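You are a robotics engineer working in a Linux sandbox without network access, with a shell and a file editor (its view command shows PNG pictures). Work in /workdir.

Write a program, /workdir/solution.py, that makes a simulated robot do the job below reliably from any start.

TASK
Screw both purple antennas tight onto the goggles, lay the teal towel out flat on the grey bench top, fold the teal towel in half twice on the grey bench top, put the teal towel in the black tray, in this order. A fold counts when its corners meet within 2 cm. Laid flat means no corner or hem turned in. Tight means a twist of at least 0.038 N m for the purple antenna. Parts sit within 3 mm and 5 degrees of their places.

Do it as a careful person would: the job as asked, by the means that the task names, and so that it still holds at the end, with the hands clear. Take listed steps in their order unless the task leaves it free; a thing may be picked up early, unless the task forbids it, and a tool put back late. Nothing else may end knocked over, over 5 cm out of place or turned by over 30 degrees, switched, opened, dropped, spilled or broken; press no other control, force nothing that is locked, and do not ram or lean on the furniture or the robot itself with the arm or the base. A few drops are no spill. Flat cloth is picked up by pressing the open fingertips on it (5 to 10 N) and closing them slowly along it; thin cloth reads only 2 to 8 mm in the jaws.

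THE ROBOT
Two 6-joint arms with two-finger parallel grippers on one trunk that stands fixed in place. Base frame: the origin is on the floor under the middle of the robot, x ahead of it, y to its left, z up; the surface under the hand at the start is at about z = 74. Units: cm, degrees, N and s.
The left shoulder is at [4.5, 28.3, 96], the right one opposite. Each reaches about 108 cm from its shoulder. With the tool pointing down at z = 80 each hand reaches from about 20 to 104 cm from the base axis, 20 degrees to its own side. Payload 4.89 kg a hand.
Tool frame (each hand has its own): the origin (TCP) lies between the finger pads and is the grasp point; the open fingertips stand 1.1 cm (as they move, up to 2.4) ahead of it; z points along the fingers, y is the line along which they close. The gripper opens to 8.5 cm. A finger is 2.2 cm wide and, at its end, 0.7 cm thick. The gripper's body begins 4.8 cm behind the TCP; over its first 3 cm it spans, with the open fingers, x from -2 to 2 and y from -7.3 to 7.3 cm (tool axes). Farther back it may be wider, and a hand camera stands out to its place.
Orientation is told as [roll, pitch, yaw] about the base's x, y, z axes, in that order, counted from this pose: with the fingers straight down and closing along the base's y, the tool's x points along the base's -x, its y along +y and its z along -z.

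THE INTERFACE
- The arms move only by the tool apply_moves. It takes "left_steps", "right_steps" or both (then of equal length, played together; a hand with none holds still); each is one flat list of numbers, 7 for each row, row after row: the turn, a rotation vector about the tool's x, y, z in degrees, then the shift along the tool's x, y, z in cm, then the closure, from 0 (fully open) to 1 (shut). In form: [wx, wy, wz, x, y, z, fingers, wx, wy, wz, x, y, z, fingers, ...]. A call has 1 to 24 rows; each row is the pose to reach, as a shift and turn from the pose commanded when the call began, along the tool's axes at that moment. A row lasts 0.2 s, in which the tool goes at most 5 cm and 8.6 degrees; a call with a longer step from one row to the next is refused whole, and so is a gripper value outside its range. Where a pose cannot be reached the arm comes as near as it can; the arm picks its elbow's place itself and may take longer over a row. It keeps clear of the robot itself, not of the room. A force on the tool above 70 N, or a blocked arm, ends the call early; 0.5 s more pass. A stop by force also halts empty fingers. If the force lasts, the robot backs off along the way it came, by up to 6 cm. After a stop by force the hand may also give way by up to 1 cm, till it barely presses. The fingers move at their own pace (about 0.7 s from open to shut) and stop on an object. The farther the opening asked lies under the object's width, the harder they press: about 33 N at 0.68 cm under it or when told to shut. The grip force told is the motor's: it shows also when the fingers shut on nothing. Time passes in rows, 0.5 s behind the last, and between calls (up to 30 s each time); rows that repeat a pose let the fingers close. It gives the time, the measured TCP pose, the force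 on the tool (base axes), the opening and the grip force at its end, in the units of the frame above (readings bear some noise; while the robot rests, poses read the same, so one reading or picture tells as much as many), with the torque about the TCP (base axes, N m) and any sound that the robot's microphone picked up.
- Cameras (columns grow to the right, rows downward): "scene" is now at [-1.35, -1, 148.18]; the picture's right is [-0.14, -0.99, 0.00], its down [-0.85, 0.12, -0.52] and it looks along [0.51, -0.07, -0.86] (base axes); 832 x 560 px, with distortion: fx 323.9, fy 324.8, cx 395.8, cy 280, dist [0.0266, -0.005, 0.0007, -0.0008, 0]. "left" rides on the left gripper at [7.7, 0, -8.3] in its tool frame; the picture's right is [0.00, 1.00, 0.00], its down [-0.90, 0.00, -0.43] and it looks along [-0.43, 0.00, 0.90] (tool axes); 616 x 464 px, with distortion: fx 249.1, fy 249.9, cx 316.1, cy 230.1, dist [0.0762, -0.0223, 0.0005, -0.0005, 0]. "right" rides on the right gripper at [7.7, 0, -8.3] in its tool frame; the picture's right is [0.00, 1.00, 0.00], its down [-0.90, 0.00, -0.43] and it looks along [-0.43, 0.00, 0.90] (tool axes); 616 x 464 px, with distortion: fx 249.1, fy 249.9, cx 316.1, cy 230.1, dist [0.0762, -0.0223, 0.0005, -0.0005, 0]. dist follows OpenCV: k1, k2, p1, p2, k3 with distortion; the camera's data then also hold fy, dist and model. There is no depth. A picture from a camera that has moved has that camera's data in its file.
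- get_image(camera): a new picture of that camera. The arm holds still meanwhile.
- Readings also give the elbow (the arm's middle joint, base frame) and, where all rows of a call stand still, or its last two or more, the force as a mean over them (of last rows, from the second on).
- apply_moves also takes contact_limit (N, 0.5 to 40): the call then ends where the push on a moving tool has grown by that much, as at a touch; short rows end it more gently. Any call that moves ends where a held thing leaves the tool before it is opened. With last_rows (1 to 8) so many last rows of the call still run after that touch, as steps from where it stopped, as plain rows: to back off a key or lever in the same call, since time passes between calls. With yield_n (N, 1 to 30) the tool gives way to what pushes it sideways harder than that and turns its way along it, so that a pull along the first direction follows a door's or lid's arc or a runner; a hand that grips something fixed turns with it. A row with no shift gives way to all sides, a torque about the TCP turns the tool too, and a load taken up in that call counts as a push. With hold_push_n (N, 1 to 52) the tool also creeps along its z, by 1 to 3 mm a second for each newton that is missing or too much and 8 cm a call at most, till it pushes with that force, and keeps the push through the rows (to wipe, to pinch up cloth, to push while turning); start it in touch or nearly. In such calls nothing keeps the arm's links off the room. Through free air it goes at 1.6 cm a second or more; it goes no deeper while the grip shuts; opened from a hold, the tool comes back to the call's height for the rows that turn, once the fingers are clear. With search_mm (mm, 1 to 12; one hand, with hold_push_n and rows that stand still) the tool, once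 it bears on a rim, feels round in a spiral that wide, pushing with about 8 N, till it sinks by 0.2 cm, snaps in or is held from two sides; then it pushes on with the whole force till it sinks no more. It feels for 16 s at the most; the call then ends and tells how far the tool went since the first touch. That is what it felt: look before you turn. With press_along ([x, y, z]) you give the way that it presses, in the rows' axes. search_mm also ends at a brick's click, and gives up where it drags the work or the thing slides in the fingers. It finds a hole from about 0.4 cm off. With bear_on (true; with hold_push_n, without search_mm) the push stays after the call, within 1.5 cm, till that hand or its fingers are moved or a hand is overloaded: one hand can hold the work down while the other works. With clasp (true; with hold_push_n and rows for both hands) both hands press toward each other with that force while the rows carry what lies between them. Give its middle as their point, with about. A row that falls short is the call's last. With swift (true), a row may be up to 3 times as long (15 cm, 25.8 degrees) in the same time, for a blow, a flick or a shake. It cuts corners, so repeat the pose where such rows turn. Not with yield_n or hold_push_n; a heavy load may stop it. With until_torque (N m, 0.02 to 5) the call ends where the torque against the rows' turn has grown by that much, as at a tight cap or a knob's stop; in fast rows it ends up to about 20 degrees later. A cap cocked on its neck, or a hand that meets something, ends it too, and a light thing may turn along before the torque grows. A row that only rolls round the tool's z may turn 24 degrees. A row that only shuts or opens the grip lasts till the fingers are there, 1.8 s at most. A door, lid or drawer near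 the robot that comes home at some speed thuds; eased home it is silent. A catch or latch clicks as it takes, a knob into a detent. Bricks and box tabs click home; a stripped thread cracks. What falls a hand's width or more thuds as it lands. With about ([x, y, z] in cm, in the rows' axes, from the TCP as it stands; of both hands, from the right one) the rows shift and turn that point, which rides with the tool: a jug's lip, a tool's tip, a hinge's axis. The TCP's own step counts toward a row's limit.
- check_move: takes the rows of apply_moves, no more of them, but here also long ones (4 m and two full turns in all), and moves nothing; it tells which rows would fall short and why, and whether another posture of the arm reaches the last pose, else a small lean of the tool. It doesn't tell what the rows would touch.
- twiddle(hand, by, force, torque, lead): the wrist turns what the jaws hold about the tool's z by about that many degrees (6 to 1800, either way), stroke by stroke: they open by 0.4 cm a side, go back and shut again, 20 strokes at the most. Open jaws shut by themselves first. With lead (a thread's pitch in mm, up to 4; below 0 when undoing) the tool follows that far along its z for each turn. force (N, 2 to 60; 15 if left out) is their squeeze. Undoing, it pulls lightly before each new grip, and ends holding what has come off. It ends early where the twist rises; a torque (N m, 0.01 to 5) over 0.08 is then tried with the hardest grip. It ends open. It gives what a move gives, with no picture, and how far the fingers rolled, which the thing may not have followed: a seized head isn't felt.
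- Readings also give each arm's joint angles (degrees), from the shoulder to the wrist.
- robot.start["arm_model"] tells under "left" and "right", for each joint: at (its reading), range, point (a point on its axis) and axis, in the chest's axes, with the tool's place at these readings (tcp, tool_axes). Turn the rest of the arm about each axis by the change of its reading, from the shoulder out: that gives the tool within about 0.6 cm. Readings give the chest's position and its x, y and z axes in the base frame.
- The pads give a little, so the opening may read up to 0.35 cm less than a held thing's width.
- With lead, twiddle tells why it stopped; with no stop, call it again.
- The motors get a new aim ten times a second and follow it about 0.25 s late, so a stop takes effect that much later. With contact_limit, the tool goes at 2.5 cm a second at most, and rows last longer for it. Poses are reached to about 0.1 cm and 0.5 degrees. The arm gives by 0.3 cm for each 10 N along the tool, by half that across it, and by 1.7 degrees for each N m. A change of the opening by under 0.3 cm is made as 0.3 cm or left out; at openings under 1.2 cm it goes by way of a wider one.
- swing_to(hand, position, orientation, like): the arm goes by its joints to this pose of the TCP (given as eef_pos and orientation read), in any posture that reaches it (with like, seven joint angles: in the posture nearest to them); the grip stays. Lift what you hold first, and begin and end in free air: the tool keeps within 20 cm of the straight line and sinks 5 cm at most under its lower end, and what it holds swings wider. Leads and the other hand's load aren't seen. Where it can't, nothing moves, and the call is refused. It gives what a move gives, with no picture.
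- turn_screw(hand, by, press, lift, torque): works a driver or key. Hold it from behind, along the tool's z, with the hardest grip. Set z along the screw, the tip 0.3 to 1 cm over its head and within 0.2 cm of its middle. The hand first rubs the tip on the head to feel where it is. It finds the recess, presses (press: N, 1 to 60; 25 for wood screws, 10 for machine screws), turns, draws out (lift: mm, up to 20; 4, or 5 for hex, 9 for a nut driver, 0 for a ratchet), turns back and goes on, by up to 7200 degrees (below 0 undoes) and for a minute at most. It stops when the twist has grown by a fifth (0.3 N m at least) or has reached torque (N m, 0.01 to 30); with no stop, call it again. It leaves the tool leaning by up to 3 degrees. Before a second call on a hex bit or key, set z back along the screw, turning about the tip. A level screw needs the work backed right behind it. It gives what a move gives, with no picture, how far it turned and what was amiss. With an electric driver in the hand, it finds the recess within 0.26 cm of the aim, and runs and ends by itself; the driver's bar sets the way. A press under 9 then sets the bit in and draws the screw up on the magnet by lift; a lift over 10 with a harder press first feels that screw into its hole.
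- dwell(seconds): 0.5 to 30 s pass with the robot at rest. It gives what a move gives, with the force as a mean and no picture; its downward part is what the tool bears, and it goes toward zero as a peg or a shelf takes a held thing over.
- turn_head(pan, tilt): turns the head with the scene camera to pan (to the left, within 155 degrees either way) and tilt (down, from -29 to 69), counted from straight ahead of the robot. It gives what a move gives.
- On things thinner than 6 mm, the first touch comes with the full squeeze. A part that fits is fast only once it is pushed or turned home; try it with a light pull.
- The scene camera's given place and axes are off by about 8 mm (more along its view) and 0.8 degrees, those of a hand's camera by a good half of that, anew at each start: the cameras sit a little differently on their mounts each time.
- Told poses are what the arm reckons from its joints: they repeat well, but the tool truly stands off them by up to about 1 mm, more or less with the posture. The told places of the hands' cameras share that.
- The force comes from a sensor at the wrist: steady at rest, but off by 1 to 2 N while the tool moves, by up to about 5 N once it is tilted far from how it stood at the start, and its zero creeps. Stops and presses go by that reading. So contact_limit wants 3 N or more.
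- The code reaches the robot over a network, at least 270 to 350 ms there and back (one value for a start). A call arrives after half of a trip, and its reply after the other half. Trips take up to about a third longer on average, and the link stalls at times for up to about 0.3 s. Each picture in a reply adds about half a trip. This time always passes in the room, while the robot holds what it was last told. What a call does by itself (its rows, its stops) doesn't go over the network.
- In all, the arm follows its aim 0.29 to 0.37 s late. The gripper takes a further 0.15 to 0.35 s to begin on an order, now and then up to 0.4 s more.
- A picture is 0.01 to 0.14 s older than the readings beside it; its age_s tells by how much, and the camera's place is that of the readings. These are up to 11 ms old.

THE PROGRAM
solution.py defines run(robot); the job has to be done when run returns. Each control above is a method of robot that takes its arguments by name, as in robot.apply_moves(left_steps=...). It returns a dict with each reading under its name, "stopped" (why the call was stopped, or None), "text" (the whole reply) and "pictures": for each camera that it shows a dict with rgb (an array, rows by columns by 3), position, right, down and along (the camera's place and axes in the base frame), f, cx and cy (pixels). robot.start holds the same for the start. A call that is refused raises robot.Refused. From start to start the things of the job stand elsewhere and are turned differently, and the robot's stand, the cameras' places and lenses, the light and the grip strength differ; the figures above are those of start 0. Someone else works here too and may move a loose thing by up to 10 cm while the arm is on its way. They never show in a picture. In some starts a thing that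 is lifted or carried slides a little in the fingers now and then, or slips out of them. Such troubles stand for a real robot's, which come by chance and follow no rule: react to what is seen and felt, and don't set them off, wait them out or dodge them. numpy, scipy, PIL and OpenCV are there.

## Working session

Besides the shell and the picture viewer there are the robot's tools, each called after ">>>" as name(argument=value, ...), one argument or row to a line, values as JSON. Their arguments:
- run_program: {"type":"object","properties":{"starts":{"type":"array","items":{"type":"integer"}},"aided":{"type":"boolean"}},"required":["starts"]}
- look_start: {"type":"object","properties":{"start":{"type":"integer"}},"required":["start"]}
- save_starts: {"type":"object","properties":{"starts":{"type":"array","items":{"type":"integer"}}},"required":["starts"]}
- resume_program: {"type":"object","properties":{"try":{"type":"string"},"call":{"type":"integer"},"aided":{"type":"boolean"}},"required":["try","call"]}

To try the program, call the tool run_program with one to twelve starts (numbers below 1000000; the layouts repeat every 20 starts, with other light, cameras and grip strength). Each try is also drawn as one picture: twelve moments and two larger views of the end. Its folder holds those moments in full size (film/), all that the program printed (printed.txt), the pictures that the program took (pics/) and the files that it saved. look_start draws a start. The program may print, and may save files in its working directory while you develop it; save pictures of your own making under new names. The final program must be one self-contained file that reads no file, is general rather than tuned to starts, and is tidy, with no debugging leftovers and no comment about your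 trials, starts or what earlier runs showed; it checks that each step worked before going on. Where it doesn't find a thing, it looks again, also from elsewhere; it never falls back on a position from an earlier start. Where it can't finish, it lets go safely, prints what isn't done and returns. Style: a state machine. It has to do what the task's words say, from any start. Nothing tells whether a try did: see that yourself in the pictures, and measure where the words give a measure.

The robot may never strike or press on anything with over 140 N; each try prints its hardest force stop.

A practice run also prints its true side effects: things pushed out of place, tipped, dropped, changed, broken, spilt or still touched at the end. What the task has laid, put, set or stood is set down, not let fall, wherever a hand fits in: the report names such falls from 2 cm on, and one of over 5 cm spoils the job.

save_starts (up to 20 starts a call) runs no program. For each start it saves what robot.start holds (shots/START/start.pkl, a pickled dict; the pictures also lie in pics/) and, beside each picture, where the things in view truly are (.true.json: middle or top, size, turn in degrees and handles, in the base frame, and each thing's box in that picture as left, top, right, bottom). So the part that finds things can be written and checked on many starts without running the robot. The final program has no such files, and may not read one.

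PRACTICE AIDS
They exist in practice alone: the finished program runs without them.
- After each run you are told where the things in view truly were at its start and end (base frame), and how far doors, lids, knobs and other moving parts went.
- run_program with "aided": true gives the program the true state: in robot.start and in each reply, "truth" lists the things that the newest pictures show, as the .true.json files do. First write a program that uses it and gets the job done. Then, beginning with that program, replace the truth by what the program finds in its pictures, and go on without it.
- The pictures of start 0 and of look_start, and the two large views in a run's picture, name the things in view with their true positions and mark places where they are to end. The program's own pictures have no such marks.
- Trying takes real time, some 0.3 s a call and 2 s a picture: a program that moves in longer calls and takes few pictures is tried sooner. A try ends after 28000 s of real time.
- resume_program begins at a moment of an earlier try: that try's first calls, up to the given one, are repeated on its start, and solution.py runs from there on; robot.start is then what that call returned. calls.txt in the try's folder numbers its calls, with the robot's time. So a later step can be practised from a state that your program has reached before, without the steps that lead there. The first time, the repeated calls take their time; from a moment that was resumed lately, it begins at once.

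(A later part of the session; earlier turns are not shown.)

```bash
cd /workdir && cat src/g_towel.py
```

```text
# ---------------------------------------------------------------- handling the towel

def fingertips_at(spot, axes, opening, order=None):
    """The pose whose lowest fingertip edge stands at a spot; order is the opening asked, if another."""
    edge = -PAD_HALF_WIDTH * np.sign(axes[2, 0]) * (abs(axes[2, 0]) > 0.1)
    return Pose(spot - axes @ (edge, 0.0, tip_length(opening)), axes, opening if order is None else order)


class TowelWork:
    """Pinches, hangs, lays, folds and stows the towel in the free lane of the bench."""

    def __init__(self, arms, site):
        self.arms, self.site = arms, site
        self.span, self.lean, self.yaws = 0.0, 0.0, {}

    def height(self, clearance):
        """The TCP's height at which shut fingertips stand this far over the bench."""
        return self.site.z + TIP_SHUT + clearance

    def shut_at(self, hand, place, clearance, yaw):
        return self.arms.upright(hand, at(place, self.height(clearance)), yaw, 0.0)

    def park(self, hand):
        return {hand: Pose(at(self.site.parking[hand], self.site.z + 30), attitude(), JAW_MAX)}

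    def look(self, place, height=38.0, hand=LEFT):
        """See the whole towel from above."""
        for _ in range(3):
            above = self.arms.upright(hand, at(place - (3.0, 0.0), self.site.z + height), 0.0, JAW_MAX)
            self.arms.move({hand: above, **self.park(RIGHT if hand == LEFT else LEFT)})
            towel = Towel(self.arms.view(hand), self.site.z + CLOTH)
            if towel.whole and norm(towel.middle - place) < 12.0:
                break
            place = towel.middle
        log("LOOK", towel.middle.round(1), tw(self.arms))  # dev
        return towel

    def holds(self, hand):
        return self.arms.aim[hand].opening < 0.1 and self.arms.width(hand) > 0.1

    def confirm(self, hands):
        if not all(self.holds(hand) for hand in hands):
            raise Setback("the towel is not in the fingers")

    # Pinching.

    def press(self, places, axes, opening, thickness, push=6.5):
        """Set the open fingertips down at these places till they bear; returns the spots they then aim at."""
        arms = self.arms
        spots = {hand: at(place, self.site.z + thickness) for hand, place in places.items()}

        def descend(rise):
            rows = arms.paths({hand: fingertips_at(spots[hand] + rise * UP, axes[hand], opening) for hand in spots}, 3.0)
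            if arms.play({hand: poses + poses[-1:] * 2 for hand, poses in rows.items()}):
                raise Setback("the fingers met something on their way down")
            return {hand: arms.force(hand)[2] for hand in spots}

        arms.move({hand: fingertips_at(spots[hand] + 9.0 * UP, axes[hand], opening) for hand in spots})
        free = descend(4.0)
        for _ in range(8):
            lacking = {hand: push - force + free[hand] for hand, force in descend(0.0).items()}
            log("  press", ["%.2f %.1f" % (spots[h][2] - 74, push - lacking[h]) for h in spots])  # dev
            if all(-3.5 < lack < 1.8 for lack in lacking.values()):
                return spots
            for hand, lack in lacking.items():
                spots[hand] = spots[hand] - np.clip(0.05 * lack, -1.0, 0.4) * UP
        raise Setback("the fingers found no footing")

    def gather(self, spots, axes, opening):
        """Shut the pressed fingers slowly, drawing back as they lengthen, and lift what they have gathered."""
        arms = self.arms
        for _ in range(4):
            widths = [*np.arange(max(map(arms.width, spots)) - 0.45, 1.2, -0.45), *[0.0] * 5]
            rolls = [0.1 * (-1) ** k for k in range(len(widths) - 1)] + [0.0]
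            if not arms.play({hand: [fingertips_at(spot + 0.22 * (width == 0) * UP, axes[hand] @ turn(UP, roll), before, width)
                                     for before, width, roll in zip([opening] + widths, widths, rolls)]
                              for hand, spot in spots.items()}):
                break
        for _ in range(3):
            if not arms.play({hand: [arms.aim[hand].but(shift=rise * UP, opening=0.0) for rise in (1.0, 2.5)]
                              for hand in spots}):
                break
        arms.note(arms.reading, list(spots))

    def pinch_axes(self, hand, corner, yaw, lean):
        """Tool axes with both fingertips level, leaning by this much or by as little more as the arm needs."""
        low, high = (at(corner.tip + corner.inward, self.site.z + rise) for rise in (2.0, 13.0))
        for more in sorted(range(-30, 31, 5), key=abs):
            axes = attitude(yaw, lean + more, yaw if heading(yaw) @ corner.inward > 0 else yaw + 180.0)
            if self.arms.reaches(hand, high, axes) and self.arms.cramped(hand, low, axes) <= 0:
                return axes
        return self.arms.upright(hand, low if self.arms.cramped(hand, low) > 0 else high, yaw, 0.0).axes

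    def pinch(self, corners, yaws, layers, bites, leans=None, aside=0.0):
        """Look at each corner from close by and pinch it up; a hand that misses tries again.

        For a deep bite the fingers land on the bare bench beside the tip and slide in, so that no layer stays behind.
        """
        arms, corners, leans = self.arms, dict(corners), leans or {}
        opening = min(2 * max(bites.values()) + 3.8, JAW_MAX)
        for attempt in range(3):
            hands = [hand for hand in corners if not self.holds(hand)]
            if not hands:
                break
            if attempt:
                self.release(hands)
            above = {hand: at(corners[hand].tip + corners[hand].inward, self.site.z + 13) for hand in hands}
            axes = {hand: self.pinch_axes(hand, corners[hand], yaws[hand], leans.get(hand, 0)) for hand in hands}
            arms.move({hand: Pose(above[hand], axes[hand], opening) for hand in hands})
            places, slides = {}, {}
            for hand in hands:
                corner = Towel(arms.view(hand), self.site.z + min(layers, 3) * CLOTH).corner_near(corners[hand], 4.0)
                depth = bites[hand] + 0.3 * (corner.angle < 75) + 0.2 * (axes[hand][2, 2] > -0.98) + 0.5 * attempt
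                corners[hand], slides[hand] = corner, (depth - 0.6) * (bites[hand] > 1.8) * corner.inward
                places[hand] = corner.tip + depth * corner.inward - slides[hand] + (hand == RIGHT) * aside
            spots = self.press(places, axes, opening, 0.0, 6.5 if layers == 1 else 4.5)
            if any(slide.any() for slide in slides.values()):
                spots = {hand: spot + at(slides[hand], 0.0) for hand, spot in spots.items()}
                arms.move({hand: fingertips_at(spots[hand], axes[hand], opening) for hand in hands}, step=0.5)
            self.gather(spots, axes, opening)
            for h in hands: c = corners[h]; d = min(np.array(tw(arms)[0]) - arms.aim[h].position, key=norm); log("PQ", h, attempt, layers, "ang %.0f w %.2f along %.1f lat %.1f z %.1f" % (c.angle, arms.width(h), d[:2] @ c.inward, np.cross(c.inward, d[:2]), d[2]), "t", arms.reading["t"])  # dev
        self.confirm(corners)
        return corners

    def drag(self, hand, place, shift, yaw):
        """Bear lightly on the folded towel at a place and slide it."""
        arms = self.arms
        above = arms.upright(hand, at(place, self.site.z + 12.0), yaw, 2.5)
        arms.move({hand: above})
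        arms.move({hand: fingertips_at(at(place, self.site.z + 5.0), above.axes, 2.5)})
        arms.play(arms.paths({hand: fingertips_at(at(place, self.site.z + 1.2), above.axes, 2.5)}, 0.3), contact_limit=3.0)
        arms.rest(hands=[hand]); log("  drag z %.1f" % arms.aim[hand].position[2], arms.force(hand))  # dev
        end = arms.upright(hand, arms.aim[hand].position + at(shift, 0.0), yaw, 2.5)
        arms.move({hand: end}, step=0.8)
        arms.move({hand: end.but(shift=12 * UP)})

    def release(self, hands, opening=4.5):
        self.arms.jaws(dict.fromkeys(hands, opening), rows=3)
        self.arms.move({hand: self.arms.aim[hand].but(shift=12 * UP) for hand in hands})

    # Carrying with both hands.

    def link_hands(self):
        """From now on both hands keep their span and turn with the line between them."""
        _, line, self.span = self.line()
        self.lean = 0.0
        self.yaws = {hand: self.arms.yaw(hand) - line for hand in HANDS}

    def line(self):
        """The middle between the hands, the azimuth from the right to the left one, and their span."""
        left, right = (self.arms.aim[hand].position for hand in HANDS)
        return (left + right) / 2, azimuth(left - right), norm((left - right)[:2])

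    def tauten(self, length, stride=0.5):
        """Part the hands until the hem between them is just straight."""
        arms, pulls = self.arms, []
        middle, line, span = self.line()
        for self.span in np.arange(min(span, length - 0.5) - 0.2, length + 0.3, stride):
            self.carry([(middle[:2], middle[2] - self.height(0.0), line, self.lean)])
            pulls.append((arms.force(RIGHT) - arms.force(LEFT))[:2] @ heading(line) / 2)
            if pulls[-1] > min(pulls) + 1.0:
                self.span -= 0.4
                break
        log("TAUT", "%.1f -> %.1f" % (span, self.span), np.round(pulls, 1), [arms.width(h) for h in HANDS])  # dev

    def carry(self, stations, step=3.5):
        """Lead the linked hands through stations: middle (x, y), clearance, the line's azimuth, a forward lean."""
        middle, line, _ = self.line()
        last, goals = np.array([*middle, line, self.lean]), {hand: [] for hand in HANDS}
        for place, clearance, line, *lean in stations:
            self.lean = sum(lean)
            station = np.array([*place, self.height(clearance), last[3] + wrap(line - last[3]), self.lean])
            for q in np.linspace(last, station, 2 + int(abs(station[3] - last[3]) / 15))[1:]:
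                for hand in HANDS:
                    position, yaw = q[:3] + at(SIDE[hand] * self.span / 2 * heading(q[3]), 0.0), q[3] + self.yaws[hand]
                    goals[hand].append(Pose(position, attitude(yaw, q[4], q[3] - 90.0), 0.0) if q[4] > 0
                                       else self.arms.upright(hand, position, yaw, 0.0))
            last = station
        self.arms.move(goals, step)
        self.confirm(HANDS)

    def take_edge(self, corners, later_middle):
        """Pinch two corners that will hang side by side, the right hand's on the right."""
        turning = wrap(90.0 - azimuth(corners[LEFT].tip - corners[RIGHT].tip))
        half = norm(corners[LEFT].tip - corners[RIGHT].tip) / 2
        yaws = {}
        for hand, corner in corners.items():
            later = later_middle + (0.0, SIDE[hand] * half)
            yaws[hand] = azimuth(corner.inward)
            if abs(self.arms.wrist_turn(hand, later, yaws[hand] + turning)) > 110:
                yaws[hand] = self.arms.easier_yaw(hand, corner.tip, yaws[hand], later, turning)
        self.pinch(corners, yaws, 1, dict.fromkeys(HANDS, 0.6))
        self.link_hands()

    # Spreading.

    def free_corner(self, towel):
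        """The most corner-like tip of a heap that the left hand can take without touching anything else."""
        def merit(corner):
            return min(self.site.clearance(corner.tip), 12.0) - abs(corner.angle - 85.0) / 15.0

        corners = [corner for corner in towel.corners()
                   if self.arms.reaches(LEFT, at(corner.tip, self.height(3.0))) and self.site.clearance(corner.tip) > 5.0]
        if not corners:
            raise Setback("no corner of the towel can be reached")
        return max(corners, key=merit)

    def draw_out(self, corner, layers, bite):
        """Hang the towel from a corner and lay it along the lane; returns its far end and how far off that is."""
        arms, site = self.arms, self.site
        start, lane = np.array([site.near + 2.0, site.right - 3.0]), 68.0
        way = heading(lane)
        turning = wrap(lane + 180.0 - azimuth(corner.inward))
        yaw = arms.easier_yaw(LEFT, corner.tip, azimuth(corner.inward), start + 30 * way, turning)
        corner = self.pinch({LEFT: corner}, {LEFT: yaw}, layers, {LEFT: bite})[LEFT]
        arms.move({LEFT: [self.shut_at(LEFT, corner.tip + (0.0, 4.0), 24.0, yaw),
                          self.shut_at(LEFT, start + 6 * way, 50.0, yaw + turning),
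                          self.shut_at(LEFT, start, 56.0, yaw + turning)]})
        self.confirm([LEFT])
        arms.move({LEFT: [self.shut_at(LEFT, start + run * way, clearance, yaw + turning)
                          for run, clearance in ((16.0, 49.0), (32.0, 37.0), (62.0, 7.0), (68.0, 2.0))]}, step=4.0)
        self.confirm([LEFT])
        arms.move({RIGHT: arms.upright(RIGHT, at(start + 18 * way, site.z + 24.0), lane, JAW_MAX)})
        towel, held = Towel(arms.view(RIGHT), site.z + CLOTH), arms.aim[LEFT].position[:2]
        tail = max(towel.corners(), key=lambda c: norm(c.tip - held), default=None)
        if tail is None:
            raise Setback("the towel's far end is not in view")
        log("TAIL", tail.tip.round(1), "%.0f %.0f len %.1f" % (tail.angle, azimuth(tail.inward), norm(tail.tip - held)), tw(arms))  # dev
        return tail, norm(tail.tip - held)

    def lay_diagonal(self, tail):
        """With one corner in the left hand, take the opposite one and lay the towel out between them."""
        arms, site = self.arms, self.site
        self.pinch({RIGHT: tail}, {RIGHT: azimuth(tail.inward)}, 1, {RIGHT: 0.8})
        self.link_hands()
        end = np.array([site.near + 1.0, site.right])
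        line = next((line for line in range(90, 55, -5)
                     if arms.reaches(RIGHT, at(end + (TOWEL_SHORT + 1) * heading(line - 56), self.height(2.0)))), 60)
        middle, back = end + 25 * heading(line), heading(line - 90)
        self.carry([(middle + 16 * back, 27.0, line), (middle + 32 * back, 25.0, line)], step=4.5)
        self.tauten(np.hypot(TOWEL_LONG, TOWEL_SHORT) - 1.5, 1.2)
        self.carry([(middle + run * back, clearance, line) for run, clearance in ((25, 19), (6, 4), (0, 0.7))])
        self.release(HANDS)

    def open_heap(self, towel):
        """Work from any tip of a heap to two opposite corners, and lay the towel out between those."""
        corner = self.free_corner(towel)
        for attempt in range(3):
            if attempt:
                self.release([LEFT])
                self.arms.move(self.park(RIGHT))
            corner, length = self.draw_out(corner, *((1, 0.8) if attempt else (2, 1.5)))
            if length > (45.0 if attempt else 48.0):
                break
        self.lay_diagonal(corner)

    def lay_flat(self, first, second):
        """Hang the towel from the corners of a long hem and draw it onto the bench."""
        site = self.site
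        outward = first.tip[1] < second.tip[1]
        corners = {RIGHT: first, LEFT: second} if outward else {LEFT: first, RIGHT: second}
        way = np.array([1.0 if outward else -1.0, 0.0])
        end = np.array([site.near, site.right]) + (TOWEL_SHORT if outward else 1.0, TOWEL_LONG / 2)
        start = end - (TOWEL_SHORT + 9) * way
        self.take_edge(corners, start)
        middle, line, _ = self.line()
        self.carry([(middle[:2], 12.0, line), (start + 8 * way, TOWEL_SHORT + 6, 90), (start, TOWEL_SHORT + 2, 90)], 4.5)
        self.tauten(TOWEL_LONG)
        self.carry([(start + 12 * way, TOWEL_SHORT - 4, 90), (end - 5 * way, 4.0, 90), (end, 0.5, 90)], step=3.0)
        self.release(HANDS)

    # Folding.

    def fold_once(self, towel):
        """Hang the towel from a short hem, drape it onto the bench and bring that hem back onto the other one.

        Returns the place of the corners that then lie at the left.
        """
        arms, site, frame = self.arms, self.site, towel.frame()
        k, ahead = right_end(frame, TOWEL_LONG), np.array([1.0, 0.0])
        start = np.array([max(site.front - 2.0, 40.0), max(site.right - 3.0, 4.5) + TOWEL_SHORT / 2])
        rep = Rep2(arms, 1)  # dev
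        self.take_edge({LEFT: corner_of(frame, k), RIGHT: corner_of(frame, k + 1)}, start)
        middle, line, _ = self.line()
        self.carry([(middle[:2] + 3 * heading(line - 90), 14.0, line), (start + 6 * ahead, TOWEL_LONG + 4, 90),
                    (start, TOWEL_LONG + 2, 90)], step=4.5)
        self.tauten(TOWEL_SHORT)
        self.carry([(start + run * ahead, clearance, 90)
                    for run, clearance in ((6, TOWEL_LONG - 6), (28, 23), (42, 17), (24, 12), (19, 9))])
        tips = {hand: Towel(arms.view(hand), site.z + CLOTH).corner_near(
            Corner(start + (9.0, SIDE[hand] * TOWEL_SHORT / 2), (1.0, -SIDE[hand])), 9.0).tip for hand in HANDS}
        line = azimuth(tips[LEFT] - tips[RIGHT])
        back = heading(line - 90)
        self.span += 0.5
        end = tips[LEFT] + (P["s"] - self.span / 2) * heading(line) - 0.1 * back
        self.carry([(end + run * back, clearance, line) for run, clearance in ((4, 5), (1.2, 2.1), (0, 0.6))], step=1.5)
        self.release(HANDS)
        rep("FOLD1", tips[LEFT])  # dev
        return tips[LEFT]

    def fold_again(self, towel):
        """Drape the halved towel from its right end in the same way, this time from far to near and back.

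        The hands lean while it hangs, so that both layers hang equally low. Returns the place of the four corners.
        """
        arms, site, frame = self.arms, self.site, towel.frame()
        k, back, bite, lean = right_end(frame, TOWEL_SHORT), np.array([-1.0, 0.0]), P["bite"], P["lean"]
        corners = {RIGHT: corner_of(frame, k), LEFT: corner_of(frame, k + 1)}
        yaws = {RIGHT: azimuth(corners[RIGHT].inward), LEFT: azimuth(-corners[LEFT].inward)}
        start = np.array([max(site.front + 30.0, 68.0), max(site.right + 9.0, 14.0)])
        way = unit(frame[k - 1] - frame[k]); self.rep = rep = Rep(arms, frame[k - 1], way, heading(azimuth(way) - 90)); rep("START")  # dev
        self.pinch(corners, yaws, 2, {RIGHT: bite, LEFT: 1.2}, leans={RIGHT: 15}, aside=0.4 * unit(frame[k - 1] - frame[k]))
        rep("GRIP")  # dev
        self.link_hands()
        middle, line, span = self.line()
        self.carry([(middle[:2] + 3 * heading(line + 90), 10.0, line, 0.2 * lean),
                    (middle[:2] + 7 * heading(line + 90), 18.0, line + 20.0, 0.4 * lean),
                    (start + 6 * back, TOWEL_SHORT + 4, 90, lean), (start, TOWEL_SHORT + 2, 90, lean)], step=3.5)
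        self.tauten(span + 1.2)
        rep.o, rep.w, rep.a = start - (0, self.span / 2), -back, np.array([0, 1.0]); rep("HANG")  # dev
        self.carry([(start + run * back, clearance, 90, share * lean) for run, clearance, share in (
            (4, TOWEL_SHORT - 4, 1.0), (14, 20, 1.0), (21, 15, 0.6), (26, 12, 0.2), (17, 9.5, 0.0), (13, 7, 0.0))], step=2.5)
        rep("UNDER")  # dev
        tips = {hand: Towel(arms.view(hand), site.z + 2 * CLOTH).corner_near(
            Corner(start + (-6.0, SIDE[hand] * TOWEL_LONG / 4), (-1.0, -SIDE[hand])), 7.0).tip for hand in HANDS}
        line = azimuth(tips[LEFT] - tips[RIGHT])
        back = heading(line + 90)
        end = tips[RIGHT] + (0.7 * bite + self.span / 2) * heading(line) + (0.7 * bite - 0.2) * back
        log("  under", (tips[LEFT] - start).round(1), (tips[RIGHT] - start).round(1), "span %.1f" % self.span); rep.o = tips[RIGHT]  # dev
        self.carry([(end + run * back, clearance, line) for run, clearance in ((4, 5.6), (1.2, 2.7), (0, 1.2))], step=1.5)
        rep("LAID")  # dev
        self.release(HANDS, 2 * bite + 3.0)
        rep("FOLD2")  # dev
        return tips[RIGHT]

    # Stowing.

    def stow(self, towel, near):
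        """Pinch all four corners, carry the towel by them and draw it into the tray."""
        arms, site, frame = self.arms, self.site, towel.frame()
        k = int(np.argmin(np.linalg.norm(frame - near, axis=1)))
        corner, bite = towel.corner_near(corner_of(frame, k), 6.0), P["depth"]
        long_side = max(frame[(k + 1) % 4] - frame[k], frame[k - 1] - frame[k], key=norm)
        body = frame.mean(axis=0) - corner.tip - bite * corner.inward
        arms.move(self.park(LEFT))
        turning = wrap(site.tray_heading + 180.0 - azimuth(long_side))
        end = site.tray - turn(UP, turning)[:2, :2] @ body + 1.5 * heading(site.tray_heading)
        trail, length = heading(azimuth(body) + turning), 2 * norm(body) + bite
        start, outward = end + length * trail, azimuth(-corner.inward)
        yaw = min((outward, outward + 180.0), key=lambda yaw: max(
            abs(arms.wrist_turn(RIGHT, place, yaw + turned)) for place, turned in ((corner.tip, 0.0), (start, turning), (end, turning))))
        grip = self.pinch({RIGHT: corner}, {RIGHT: yaw}, 4, {RIGHT: bite})[RIGHT].tip + bite * corner.inward
        self.rep("SGRIP")  # dev

        def leaning(place, clearance, lean, turned=turning):
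            poses = (fingertips_at(at(place, site.z + clearance), attitude(yaw + turned, tilt, outward + turned), 0.0)
                     for tilt in range(lean, 0, -5))
            return next((pose for pose in poses if arms.reaches(RIGHT, pose.position, pose.axes) and arms.cramped(RIGHT, pose.position, pose.axes) < 0),
                        None) or self.shut_at(RIGHT, place, clearance, yaw + turned)

        arms.move({RIGHT: [leaning(grip + run * body, clearance, lean, share * turning) for run, clearance, lean, share in (
            (0.1, 6, 20, 0.0), (0.35, 14, 40, 0.2), (0.5, 24, 55, 0.6), (0.4, length + 11, 70, 1.0))]}, step=3.0)
        self.rep("HANG")  # dev
        arms.move({RIGHT: [leaning(start - 2 * trail, length + 11, 70), leaning(start, length + 2, 70)]}, step=3.5)
        self.confirm([RIGHT])
        arms.move({RIGHT: [leaning(start - 6 * trail, length - 5, 70), leaning(end + 6 * trail, 8, 35),
                           leaning(end + 1.5 * trail, 3, 0), leaning(end, 0.9, 0)]}, step=2.5)
        inward = heading(outward + turning + 180.0)
        self.rep.o = end - bite * inward; self.rep.w, self.rep.a = heading(azimuth(self.rep.w) + turning), heading(azimuth(self.rep.a) + turning); self.rep("STOWED")  # dev
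        arms.jaws({RIGHT: 7.0}, rows=4)
        arms.move({RIGHT: [arms.aim[RIGHT].but(shift=5 * UP), arms.upright(RIGHT, at(end, site.z + 16), yaw + turning, JAW_MAX)]})
        return Corner(end - bite * inward, inward)

    def square_up(self, corner):
        """Slide the towel into the tray's corner, where the walls bring its four corners level."""
        site = self.site
        tip = Towel(self.arms.view(RIGHT), site.z + 2.0).corner_near(corner, 6.0).tip
        nook = site.tray - np.sign(corner.inward) * (14.0, 10.5)
        self.rep.o = nook; self.rep("NOOK")  # dev
        place = tip + 7.0 * corner.inward
        self.drag(RIGHT, place, nook - tip - P["push"] * corner.inward, self.arms.easier_yaw(RIGHT, place, 0.0))
        self.rep("JIG"); self.arms.view(RIGHT)  # dev
```

```bash
cd /workdir && cat src/a_head.py src/c_arms.py
```

```text
"""Screw two antennas onto video goggles, then spread, fold and stow a towel.

Lengths are in cm, angles in degrees, forces in N; places are in the base frame.
"""
import itertools

import cv2
import numpy as np
from scipy import ndimage, optimize, spatial
from scipy.spatial.transform import Rotation

LEFT, RIGHT = "left", "right"
HANDS = (LEFT, RIGHT)
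SIDE = {LEFT: 1.0, RIGHT: -1.0}
UP = np.array([0.0, 0.0, 1.0])
FINGERS_DOWN = np.diag([-1.0, 1.0, -1.0])

# The gripper.
JAW_MAX = 8.5
PAD_HALF_WIDTH = 1.1
TIP_OPEN, TIP_SHUT = 1.1, 2.4
CAMERA_OUT = 7.7

# The arm: from the TCP to the wrist, the wrist's two offsets, and the two long links nearly stretched.
HAND_LENGTH, WRIST_BACK, WRIST_OFFSET, ARM_SPAN = 24.2, 10.0, 13.4, 80.0
ARM_NEAR = 30.5  # Low over the bench the wrist comes no nearer to the arm's root.

# The things of the job.
TOWEL_LONG, TOWEL_SHORT, CLOTH = 43.8, 29.4, 0.3


class Setback(Exception):
    """A step did not work; the state machine decides how to go on."""


# ---------------------------------------------------------------- geometry

def wrap(angle, period=360.0):
    return (angle + period / 2) % period - period / 2


def norm(v):
    return float(np.linalg.norm(v))


def unit(v):
    return np.asarray(v, float) / max(norm(v), 1e-9)


def azimuth(v):
    return float(np.degrees(np.arctan2(v[1], v[0])))


def heading(angle):
    return np.array([np.cos(np.radians(angle)), np.sin(np.radians(angle))])


def at(xy, z):
    return np.array([xy[0], xy[1], z], float)


def turn(axis, angle):
    return Rotation.from_rotvec(unit(axis) * angle, degrees=True).as_matrix()


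def attitude(yaw=0.0, tilt=0.0, toward=0.0):
    """Tool axes: turned by yaw, the fingers tilted from straight down toward an azimuth."""
    return turn(at(heading(toward - 90.0), 0.0), tilt) @ turn(UP, yaw) @ FINGERS_DOWN


def split_attitude(axes):
    """The yaw and the tilt (a level rotation vector) that make up these tool axes."""
    axis = np.cross(UP, -axes[:, 2])
    tilt = unit(axis) * np.degrees(np.arctan2(norm(axis), -axes[2, 2]))
    level = Rotation.from_rotvec(-tilt, degrees=True).as_matrix() @ axes @ FINGERS_DOWN
    return azimuth(level[:, 0]), tilt


def tip_length(opening):
    """How far the fingertips stand ahead of the TCP."""
    return TIP_SHUT - (TIP_SHUT - TIP_OPEN) * (opening / JAW_MAX) ** 2.2



# ---------------------------------------------------------------- the arms

class Pose:
    """A place and attitude of a TCP, with the jaws' opening."""

    def __init__(self, position, axes, opening):
        self.position, self.axes, self.opening = np.array(position, float), axes, float(opening)

    def but(self, position=None, axes=None, opening=None, shift=(0, 0, 0)):
        return Pose((self.position if position is None else np.array(position, float)) + shift,
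                    self.axes if axes is None else axes, self.opening if opening is None else opening)


class Arms:
    """Moves the two hands between poses of the base frame and takes their pictures."""

    def __init__(self, robot):
        self.robot = robot
        self.reading = robot.dwell(seconds=0.5)
        self.aim = {hand: self.measured(hand) for hand in HANDS}
        self.mount = {}
        self.root = {hand: np.array([6.0, 42.0 * SIDE[hand], 0.0]) + self.reading["chest position"] for hand in HANDS}

    def measured(self, hand, opening=None):
        axes = Rotation.from_euler("xyz", self.reading[hand + "_orientation"], degrees=True).as_matrix()
        return Pose(self.reading[hand + "_eef_pos"], axes @ FINGERS_DOWN,
                    min(self.width(hand), JAW_MAX) if opening is None else opening)

    def width(self, hand):
        return self.reading[hand + "_gripper_width"]

    def force(self, hand):
        return np.array(self.reading[hand + "_ft_force"], float)

    def yaw(self, hand):
        return split_attitude(self.aim[hand].axes)[0]

    def facing(self, hand, position):
        """The yaw at which the wrist stands in the middle of its range."""
        out = position[:2] - self.root[hand][:2]
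        return azimuth(out) + SIDE[hand] * np.degrees(np.arcsin(min(1.0, WRIST_OFFSET / norm(out))))

    def wrist_turn(self, hand, position, yaw):
        return wrap(yaw - self.facing(hand, position))

    def easier_yaw(self, hand, place, yaw, later_place=None, later_turn=0.0):
        """The yaw or its opposite, whichever leaves the wrist more room here and after a later turn."""
        swing = 0.0 if later_place is None else wrap(self.facing(hand, later_place) - self.facing(hand, place))

        def strain(choice):
            now = self.wrist_turn(hand, place, choice)
            return max(abs(now), abs(now + later_turn - swing))

        return min((yaw, yaw + 180.0), key=strain)

    def reaches(self, hand, position, axes=FINGERS_DOWN):
        wrist = position - HAND_LENGTH * axes[:, 2]
        across = at(heading(self.facing(hand, wrist) + 90.0), 0.0)
        wrist = wrist + WRIST_BACK * unit(np.cross(across, axes[:, 2])) + SIDE[hand] * WRIST_OFFSET * across
        return norm(wrist - self.root[hand]) < ARM_SPAN

    def cramped(self, hand, position, axes=FINGERS_DOWN):
        """By how much the wrist would stand too near the arm's root."""
        out = position - HAND_LENGTH * axes[:, 2] - self.root[hand]
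        return ARM_NEAR - 0.4 * max(out[2] - 7.0, 0.0) - norm(out[:2])

    def upright(self, hand, position, yaw, opening):
        """A pose with the fingers down, or leaning as little as the arm's reach demands."""
        position = np.array(position, float)
        cramped = self.cramped(hand, position)
        if cramped > 0:
            tilt = np.degrees(np.arcsin(min(cramped / HAND_LENGTH, 0.8)))
            return Pose(position, attitude(yaw, tilt, azimuth(self.root[hand] - position)), opening)
        for tilt in range(0, 65, 5):
            axes = attitude(yaw, tilt, self.facing(hand, position))
            if self.reaches(hand, position, axes):
                return Pose(position, axes, opening)
        raise Setback("a place is out of reach")

    def paths(self, goals, step, least=1):
        """Rows that lead the hands through their poses in step, the wrists staying within their range."""
        goals = {hand: goal if isinstance(goal, list) else [goal] for hand, goal in goals.items()}
        rows, last = {hand: [] for hand in goals}, dict(self.aim)
        for k in range(max(map(len, goals.values()))):
            legs, count = {}, least
            for hand, poses in goals.items():
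                goal = poses[min(k, len(poses) - 1)]
                start, end = self.coordinates(hand, last[hand]), self.coordinates(hand, goal)
                legs[hand], last[hand] = (start, end - start), goal
                shift, rotation = norm((end - start)[:3]), norm((end - start)[3:6])
                only_rolls = len(goals) == 1 and norm((end - start)[:5]) < 1e-6
                count = max(count, int(np.ceil(max(shift / step, rotation / (22.0 if only_rolls else 7.6)))))
            for hand, (start, change) in legs.items():
                for q in start + change * np.arange(1, count + 1)[:, None] / count:
                    lean = Rotation.from_rotvec([q[3], q[4], 0], degrees=True).as_matrix()
                    rows[hand].append(Pose(q[:3], lean @ attitude(q[5]), q[6] if least > 1 else last[hand].opening))
        return rows

    def coordinates(self, hand, pose):
        yaw, tilt = split_attitude(pose.axes)
        yaw = self.facing(hand, pose.position) + self.wrist_turn(hand, pose.position, yaw)
        return np.concatenate([pose.position, tilt[:2], [yaw, pose.opening]])

    def numbers(self, hand, rows):
        base, flat = self.aim[hand], []
        for row in rows:
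            flat += [*Rotation.from_matrix(base.axes.T @ row.axes).as_rotvec(degrees=True),
                     *(base.axes.T @ (row.position - base.position)), np.clip(1 - row.opening / JAW_MAX, 0, 1)]
        return [float(value) for value in flat]

    def note(self, reply, hands=()):
        """Take in a reply; the named hands are aimed anew at where they stand."""
        self.reading = reply
        for hand in hands:
            self.aim[hand] = self.measured(hand, self.aim[hand].opening)
        return reply

    def rest(self, seconds=0.5, hands=()):
        self.note(self.robot.dwell(seconds=seconds), hands)

    def miss(self, hand, pose):
        """How far the hand stands from a pose: cm, degrees."""
        now = self.measured(hand)
        return np.array([norm(now.position - pose.position),
                         np.degrees(Rotation.from_matrix(now.axes.T @ pose.axes).magnitude())])

    def play(self, rows, **options):
        """Play the hands' rows together; returns why they ended early, or None."""
        length = len(next(iter(rows.values())))
        size = int(np.ceil(length / np.ceil(length / 24)))
        for first in range(0, length, size):
            part = {hand: poses[first:first + size] for hand, poses in rows.items()}
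            steps = {hand + "_steps": self.numbers(hand, poses) for hand, poses in part.items()}
            self.reading = reply = self.robot.apply_moves(**steps, **options)
            self.aim.update({hand: poses[-1] for hand, poses in part.items()})
            stopped = reply["stopped"]
            if stopped or "hold_push_n" in options:
                self.note(reply, part)
            elif any(np.any(self.miss(hand, self.aim[hand]) > (1.2, 4.0)) for hand in part):
                self.note(reply, part)
                stopped = "the arm fell short"
            if stopped:
                log("STOP", stopped[:140], reply["text"][:0 if "left the tool" in stopped else 900].replace("\n", " | "))  # dev
                return stopped
        return None

    def move(self, goals, step=4.5):
        """Move through free air; goals maps each hand to a pose or a list of poses."""
        stopped = self.play(self.paths(goals, step))
        if stopped:
            raise Setback("a move was stopped: " + stopped)

    def settle(self, goals):
        """Stand at these poses exactly, whatever the last touch left in the arms' aim."""
        for _ in range(3):
            off = [hand for hand, pose in goals.items() if np.any(self.miss(hand, pose) > (0.12, 0.6))]
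            if not off:
                return
            self.rest(hands=off)
            self.move({hand: goals[hand] for hand in off})

    def jaws(self, openings, rows=1, **options):
        goals = {hand: self.aim[hand].but(opening=width) for hand, width in openings.items()}
        return self.play(self.paths(goals, 1.0, least=rows), **options)

    def view(self, camera):
        return View(self.robot.get_image(camera=camera)["pictures"][camera], self.mount.get(camera))
```

```bash
cd /workdir && for s in 9 0 3; do echo == $s; grep -A1 "STOP" runs/046_start$s/log.txt | tail -3 | cut -c1-1200; done; cat dev/util.py; cat dev/e20.py; cat dev/build.sh
```

```text
== 9
STOP the arm fell short t: 180.8 | left_eef_pos: [71.37, 8.05, 86.45] | left_orientation: [-12.4, -10.1, -42.4] | left_ft_force: [-0.9, 0.0, -0.9] | left_torque: [0.02, 0.03, -0.03] | left_gripper_width: 0.2 | left_grasp_force: 35.5 | left_joint angles: [11.7, 38.3, 0.0, 82.5, 123.0, 74.3, -31.4] | left_elbow: [31.6, 35.98, 129.41] | right_eef_pos: [52.65, 8.44, 84.64] | right_orientation: [-7.6, 5.6, 45.8] | right_ft_force: [1.4, -0.1, -0.5] | right_torque: [0.05, 0.0, -0.04] | right_gripper_width: 0.72 | right_grasp_force: 8.8 | right_joint angles: [38.9, 38.3, 0.0, 82.5, 116.1, 98.3, -6.8] | right_elbow: [26.01, -24.9, 129.39] | right hand out of reach, approached as far as the arm can: row 4 (row 4: the arm would meet the other arm; short by 1.9 cm and 7.0 degrees) | left joints allow a turn about the tool's z of: [140.0, -200.0] | right joints allow a turn about the tool's z of: [180.0, -160.0] | chest position: [0.0, -0.01, 95.99] | chest axes: [
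SETBACK a move was stopped: the arm fell short t 180.8 [71.37, 8.05, 86.45] [-12.4, -10.1, -42.4] F [-0.9, 0.0, -0.9] w 0.20 gf 35.5  t 180.8 [52.65, 8.44, 84.64] [-7.6, 5.6, 45.8] F [1.4, -0.1, -0.5] w 0.72 gf 8.8 
== 0
--
STOP the arm fell short t: 227.7 | left_eef_pos: [71.41, 7.57, 86.35] | left_orientation: [-12.1, -9.8, -41.0] | left_ft_force: [-4.2, -1.2, -1.3] | left_torque: [0.19, 0.12, -0.02] | left_gripper_width: 0.24 | left_grasp_force: 33.1 | left_joint angles: [12.3, 38.5, 0.0, 82.2, 123.4, 74.7, -29.5] | left_elbow: [31.71, 35.71, 129.3] | right_eef_pos: [52.93, 7.73, 84.92] | right_orientation: [-7.9, 5.8, 46.9] | right_ft_force: [4.7, 0.3, -0.2] | right_torque: [0.03, -0.09, -0.01] | right_gripper_width: 0.65 | right_grasp_force: 26.3 | right_joint angles: [38.5, 37.6, 0.0, 83.2, 116.2, 98.6, -8.5] | right_elbow: [25.89, -25.3, 129.7] | right hand out of reach, approached as far as the arm can: row 4 (row 4: the arm would meet the other arm; short by 1.7 cm and 6.0 degrees) | left joints allow a turn about the tool's z of: [140.0, -200.0] | right joints allow a turn about the tool's z of: [180.0, -160.0] | chest position: [0.0, 0.01, 96.0] | chest axes: [
SETBACK a move was stopped: the arm fell short t 227.7 [71.41, 7.57, 86.35] [-12.1, -9.8, -41.0] F [-4.2, -1.2, -1.3] w 0.24 gf 33.1  t 227.7 [52.93, 7.73, 84.92] [-7.9, 5.8, 46.9] F [4.7, 0.3, -0.2] w 0.65 gf 26.3 
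== 3
--
STOP stopped in row 10 (left hand): the force on the tool passed its limit at 70 N (the readings are from after the stop); the commanded pose is  t: 252.7 | left_eef_pos: [36.32, 43.12, 76.47] | left_orientation: [0.1, 0.0, 116.1] | left_ft_force: [-1.2, -0.8, -0.5] | left_torque: [0.1, -0.14, 0.0] | left_gripper_width: 0.24 | left_grasp_force: 18.1 | left_joint angles: [-28.3, 7.8, 0.0, 154.9, 162.6, 90.0, 87.8] | left_elbow: [11.4, 44.1, 138.09] | right_eef_pos: [59.02, 8.54, 76.47] | right_orientation: [0.1, 0.0, 169.7] | right_ft_force: [-2.3, -0.9, 0.6] | right_torque: [0.11, -0.28, -0.01] | right_gripper_width: 0.24 | right_grasp_force: 43.0 | right_joint angles: [33.1, 47.4, 0.0, 80.6, 127.8, 90.1, -136.6] | right_elbow: [31.8, -24.29, 124.79] | left joints allow a turn about the tool's z of: [260.0, -80.0] | right joints allow a turn about the tool's z of: [310.0, -30.0] | chest position: [-0.11, -0.04, 96.0] | chest axes: [[1.0, 0.0, 0.001], [0.0, 1.0, 0.0006], [-0.001, -0.0006, 1.0]] | head pan, tilt: [-11.0, 52.4] | stops so far: 1, the hardest at 70 N | stopped in
PQ right 0 1 ang 99 w 0.24 along -0.1 lat -0.0 z -1.1 t 256.6

# ---- dev helpers
import pickle, os
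def things(r, name):
    return [o for o in r.get("truth", []) if o["name"] == name]
def log(*a):
    with open("log.txt", "a") as f: print(*a, file=f)
def brief(A, h):
    r = A.reading
    return "t %.1f %s %s F %s w %.2f gf %.1f %s" % (r["t"], r[h + "_eef_pos"], r[h + "_orientation"], r[h + "_ft_force"], r[h + "_gripper_width"], r[h + "_grasp_force"], (r["stopped"] or "")[:150])
def tw(A):
    t = things(A.reading, "teal towel")
    return (t[0]["own_corners"], t[0]["lies_open"], t[0]["top_z"]) if t else None
def calib(A, h):
    A.note(A.robot.dwell(seconds=0.5)); p = A.measured(h)
    A.mount[h], q = fit_mount(A.view(h), p.position, p.axes, A.width(h)); log("mount", h, A.mount[h].round(2), q)
class TrueSite:
    def __init__(self, s0):
        b = things(s0, "grey bench top")[0]["top"]; self.z = 74.0; pts = []
        for o in things(s0, "video goggles") + things(s0, "antenna holder"):
            u = heading(o["yaw"]); v = heading(o["yaw"] + 90)
            pts += [np.array(o["centre"][:2]) + o["size"][0] / 2 * np.cos(a) * u + o["size"][1] / 2 * np.sin(a) * v for a in np.linspace(0, 6.28, 40)]
        self.obstacles = np.array(pts); self.front = b[0] - 34.2; self.back = b[0] + 34.2; self.near = max(b[0] - 34.2 + 3.5, 37.0); self.right = self.obstacles[:, 1].max() + 10
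        self.tray = np.array([b[0] - 16, b[1] - 67.8]); self.tray_heading = 0.0
        self.parking = {LEFT: (42, 50), RIGHT: (45, min(-28, self.right - 35))}
    def clearance(self, p):
        return np.linalg.norm(self.obstacles - p, axis=1).min()
def corners_now(A): return np.array(tw(A)[0])
class Rep:
    def __init__(s, A, origin, way, across):
        c = corners_now(A); s.A, s.o, s.w, s.a = A, origin, way, across
        u = (c[:, :2] - origin) @ way; i = np.argsort(-u); lo = sorted(i[:2], key=lambda k: c[k, 2]); hi = sorted(i[2:], key=lambda k: -c[k, 2])
        s.order = [lo[0], lo[1], hi[0], hi[1]]
    def __call__(s, name):
        c = corners_now(s.A); log(name, " ".join("%s(%.1f %.1f %.1f)" % (n, (c[i, :2] - s.o) @ s.w, (c[i, :2] - s.o) @ s.a, c[i, 2] - 74) for n, i in zip("CDBA", s.order)), "max %.1f" % spatial.distance.pdist(c[:, :2]).max(), tw(s.A)[1:], "F %.1f" % norm(s.A.force(LEFT)))
class Rep2:
    def __init__(s, A, layers):
        c = corners_now(A); s.A = A; i = np.argsort(-c[:, 1]); key = (lambda k: c[k, 0]) if layers == 1 else (lambda k: c[k, 2])
        s.order = sorted(i[:2], key=key) + sorted(i[2:], key=key); s.names = ("Ln", "Lf", "Rn", "Rf") if layers == 1 else "CDAB"
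        if layers == 2 and hasattr(A, "low"): s.order = sorted(i[:2], key=lambda k: k not in A.low) + sorted(i[2:], key=lambda k: k not in A.low)
    def __call__(s, name, origin=None):
        c = corners_now(s.A); o = c[:, :2].mean(axis=0) if origin is None else origin
        if name == "HANG" and s.names != "CDAB": s.A.low = list(np.argsort(c[:, 0])[:2])
        log(name, " ".join("%s(%.1f %.1f %.1f)" % (n, *(c[i, :2] - o), c[i, 2] - 74) for n, i in zip(s.names, s.order)), "m%.1f" % spatial.distance.pdist(c[:, :2]).max(), tw(s.A)[1:])
LAYOUTS = [[31.5, -10.3], [41.7, -35.2], [49.7, -9.7], [45.1, -24.2], [49.9, -23.1], [35.6, -13.6], [35.1, -13.2], [40.3, -16.4], [43.9, -14.4], [41.3, -12.8], [47.6, -18.3], [46.4, -28.5], [30.9, -9.5], [43.9, -18.8], [49.6, -26.7], [31.9, -14.1], [39.0, -25.7], [35.4, -25.6], [53.7, -29.3], [55.5, -4.1]]
def layout(s0): return int(np.argmin(np.linalg.norm(np.array(LAYOUTS) - things(s0, 'video goggles')[0]['centre'][:2], axis=1)))
class S: z = 74.0; parking = {LEFT: (42, 50), RIGHT: (45, -30)}; near = 37; right = 4.2; tray = np.array([48.9, -41.8]); tray_heading = 0.0
def run(robot):
    A = Arms(robot); W = TowelWork(A, S); calib(A, LEFT); calib(A, RIGHT)
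    f = Towel(A.view(LEFT), 74.6).frame()
    t = W.look(fold_middle(W, f, x_end=55))
#!/bin/bash
# build.sh experiment.py... : library + dev helpers + experiment
cd /workdir; cat src/[a-y]_*.py dev/util.py $(for f in "$@"; do echo dev/$f; done) > solution.py; python3 -m py_compile solution.py; date
```

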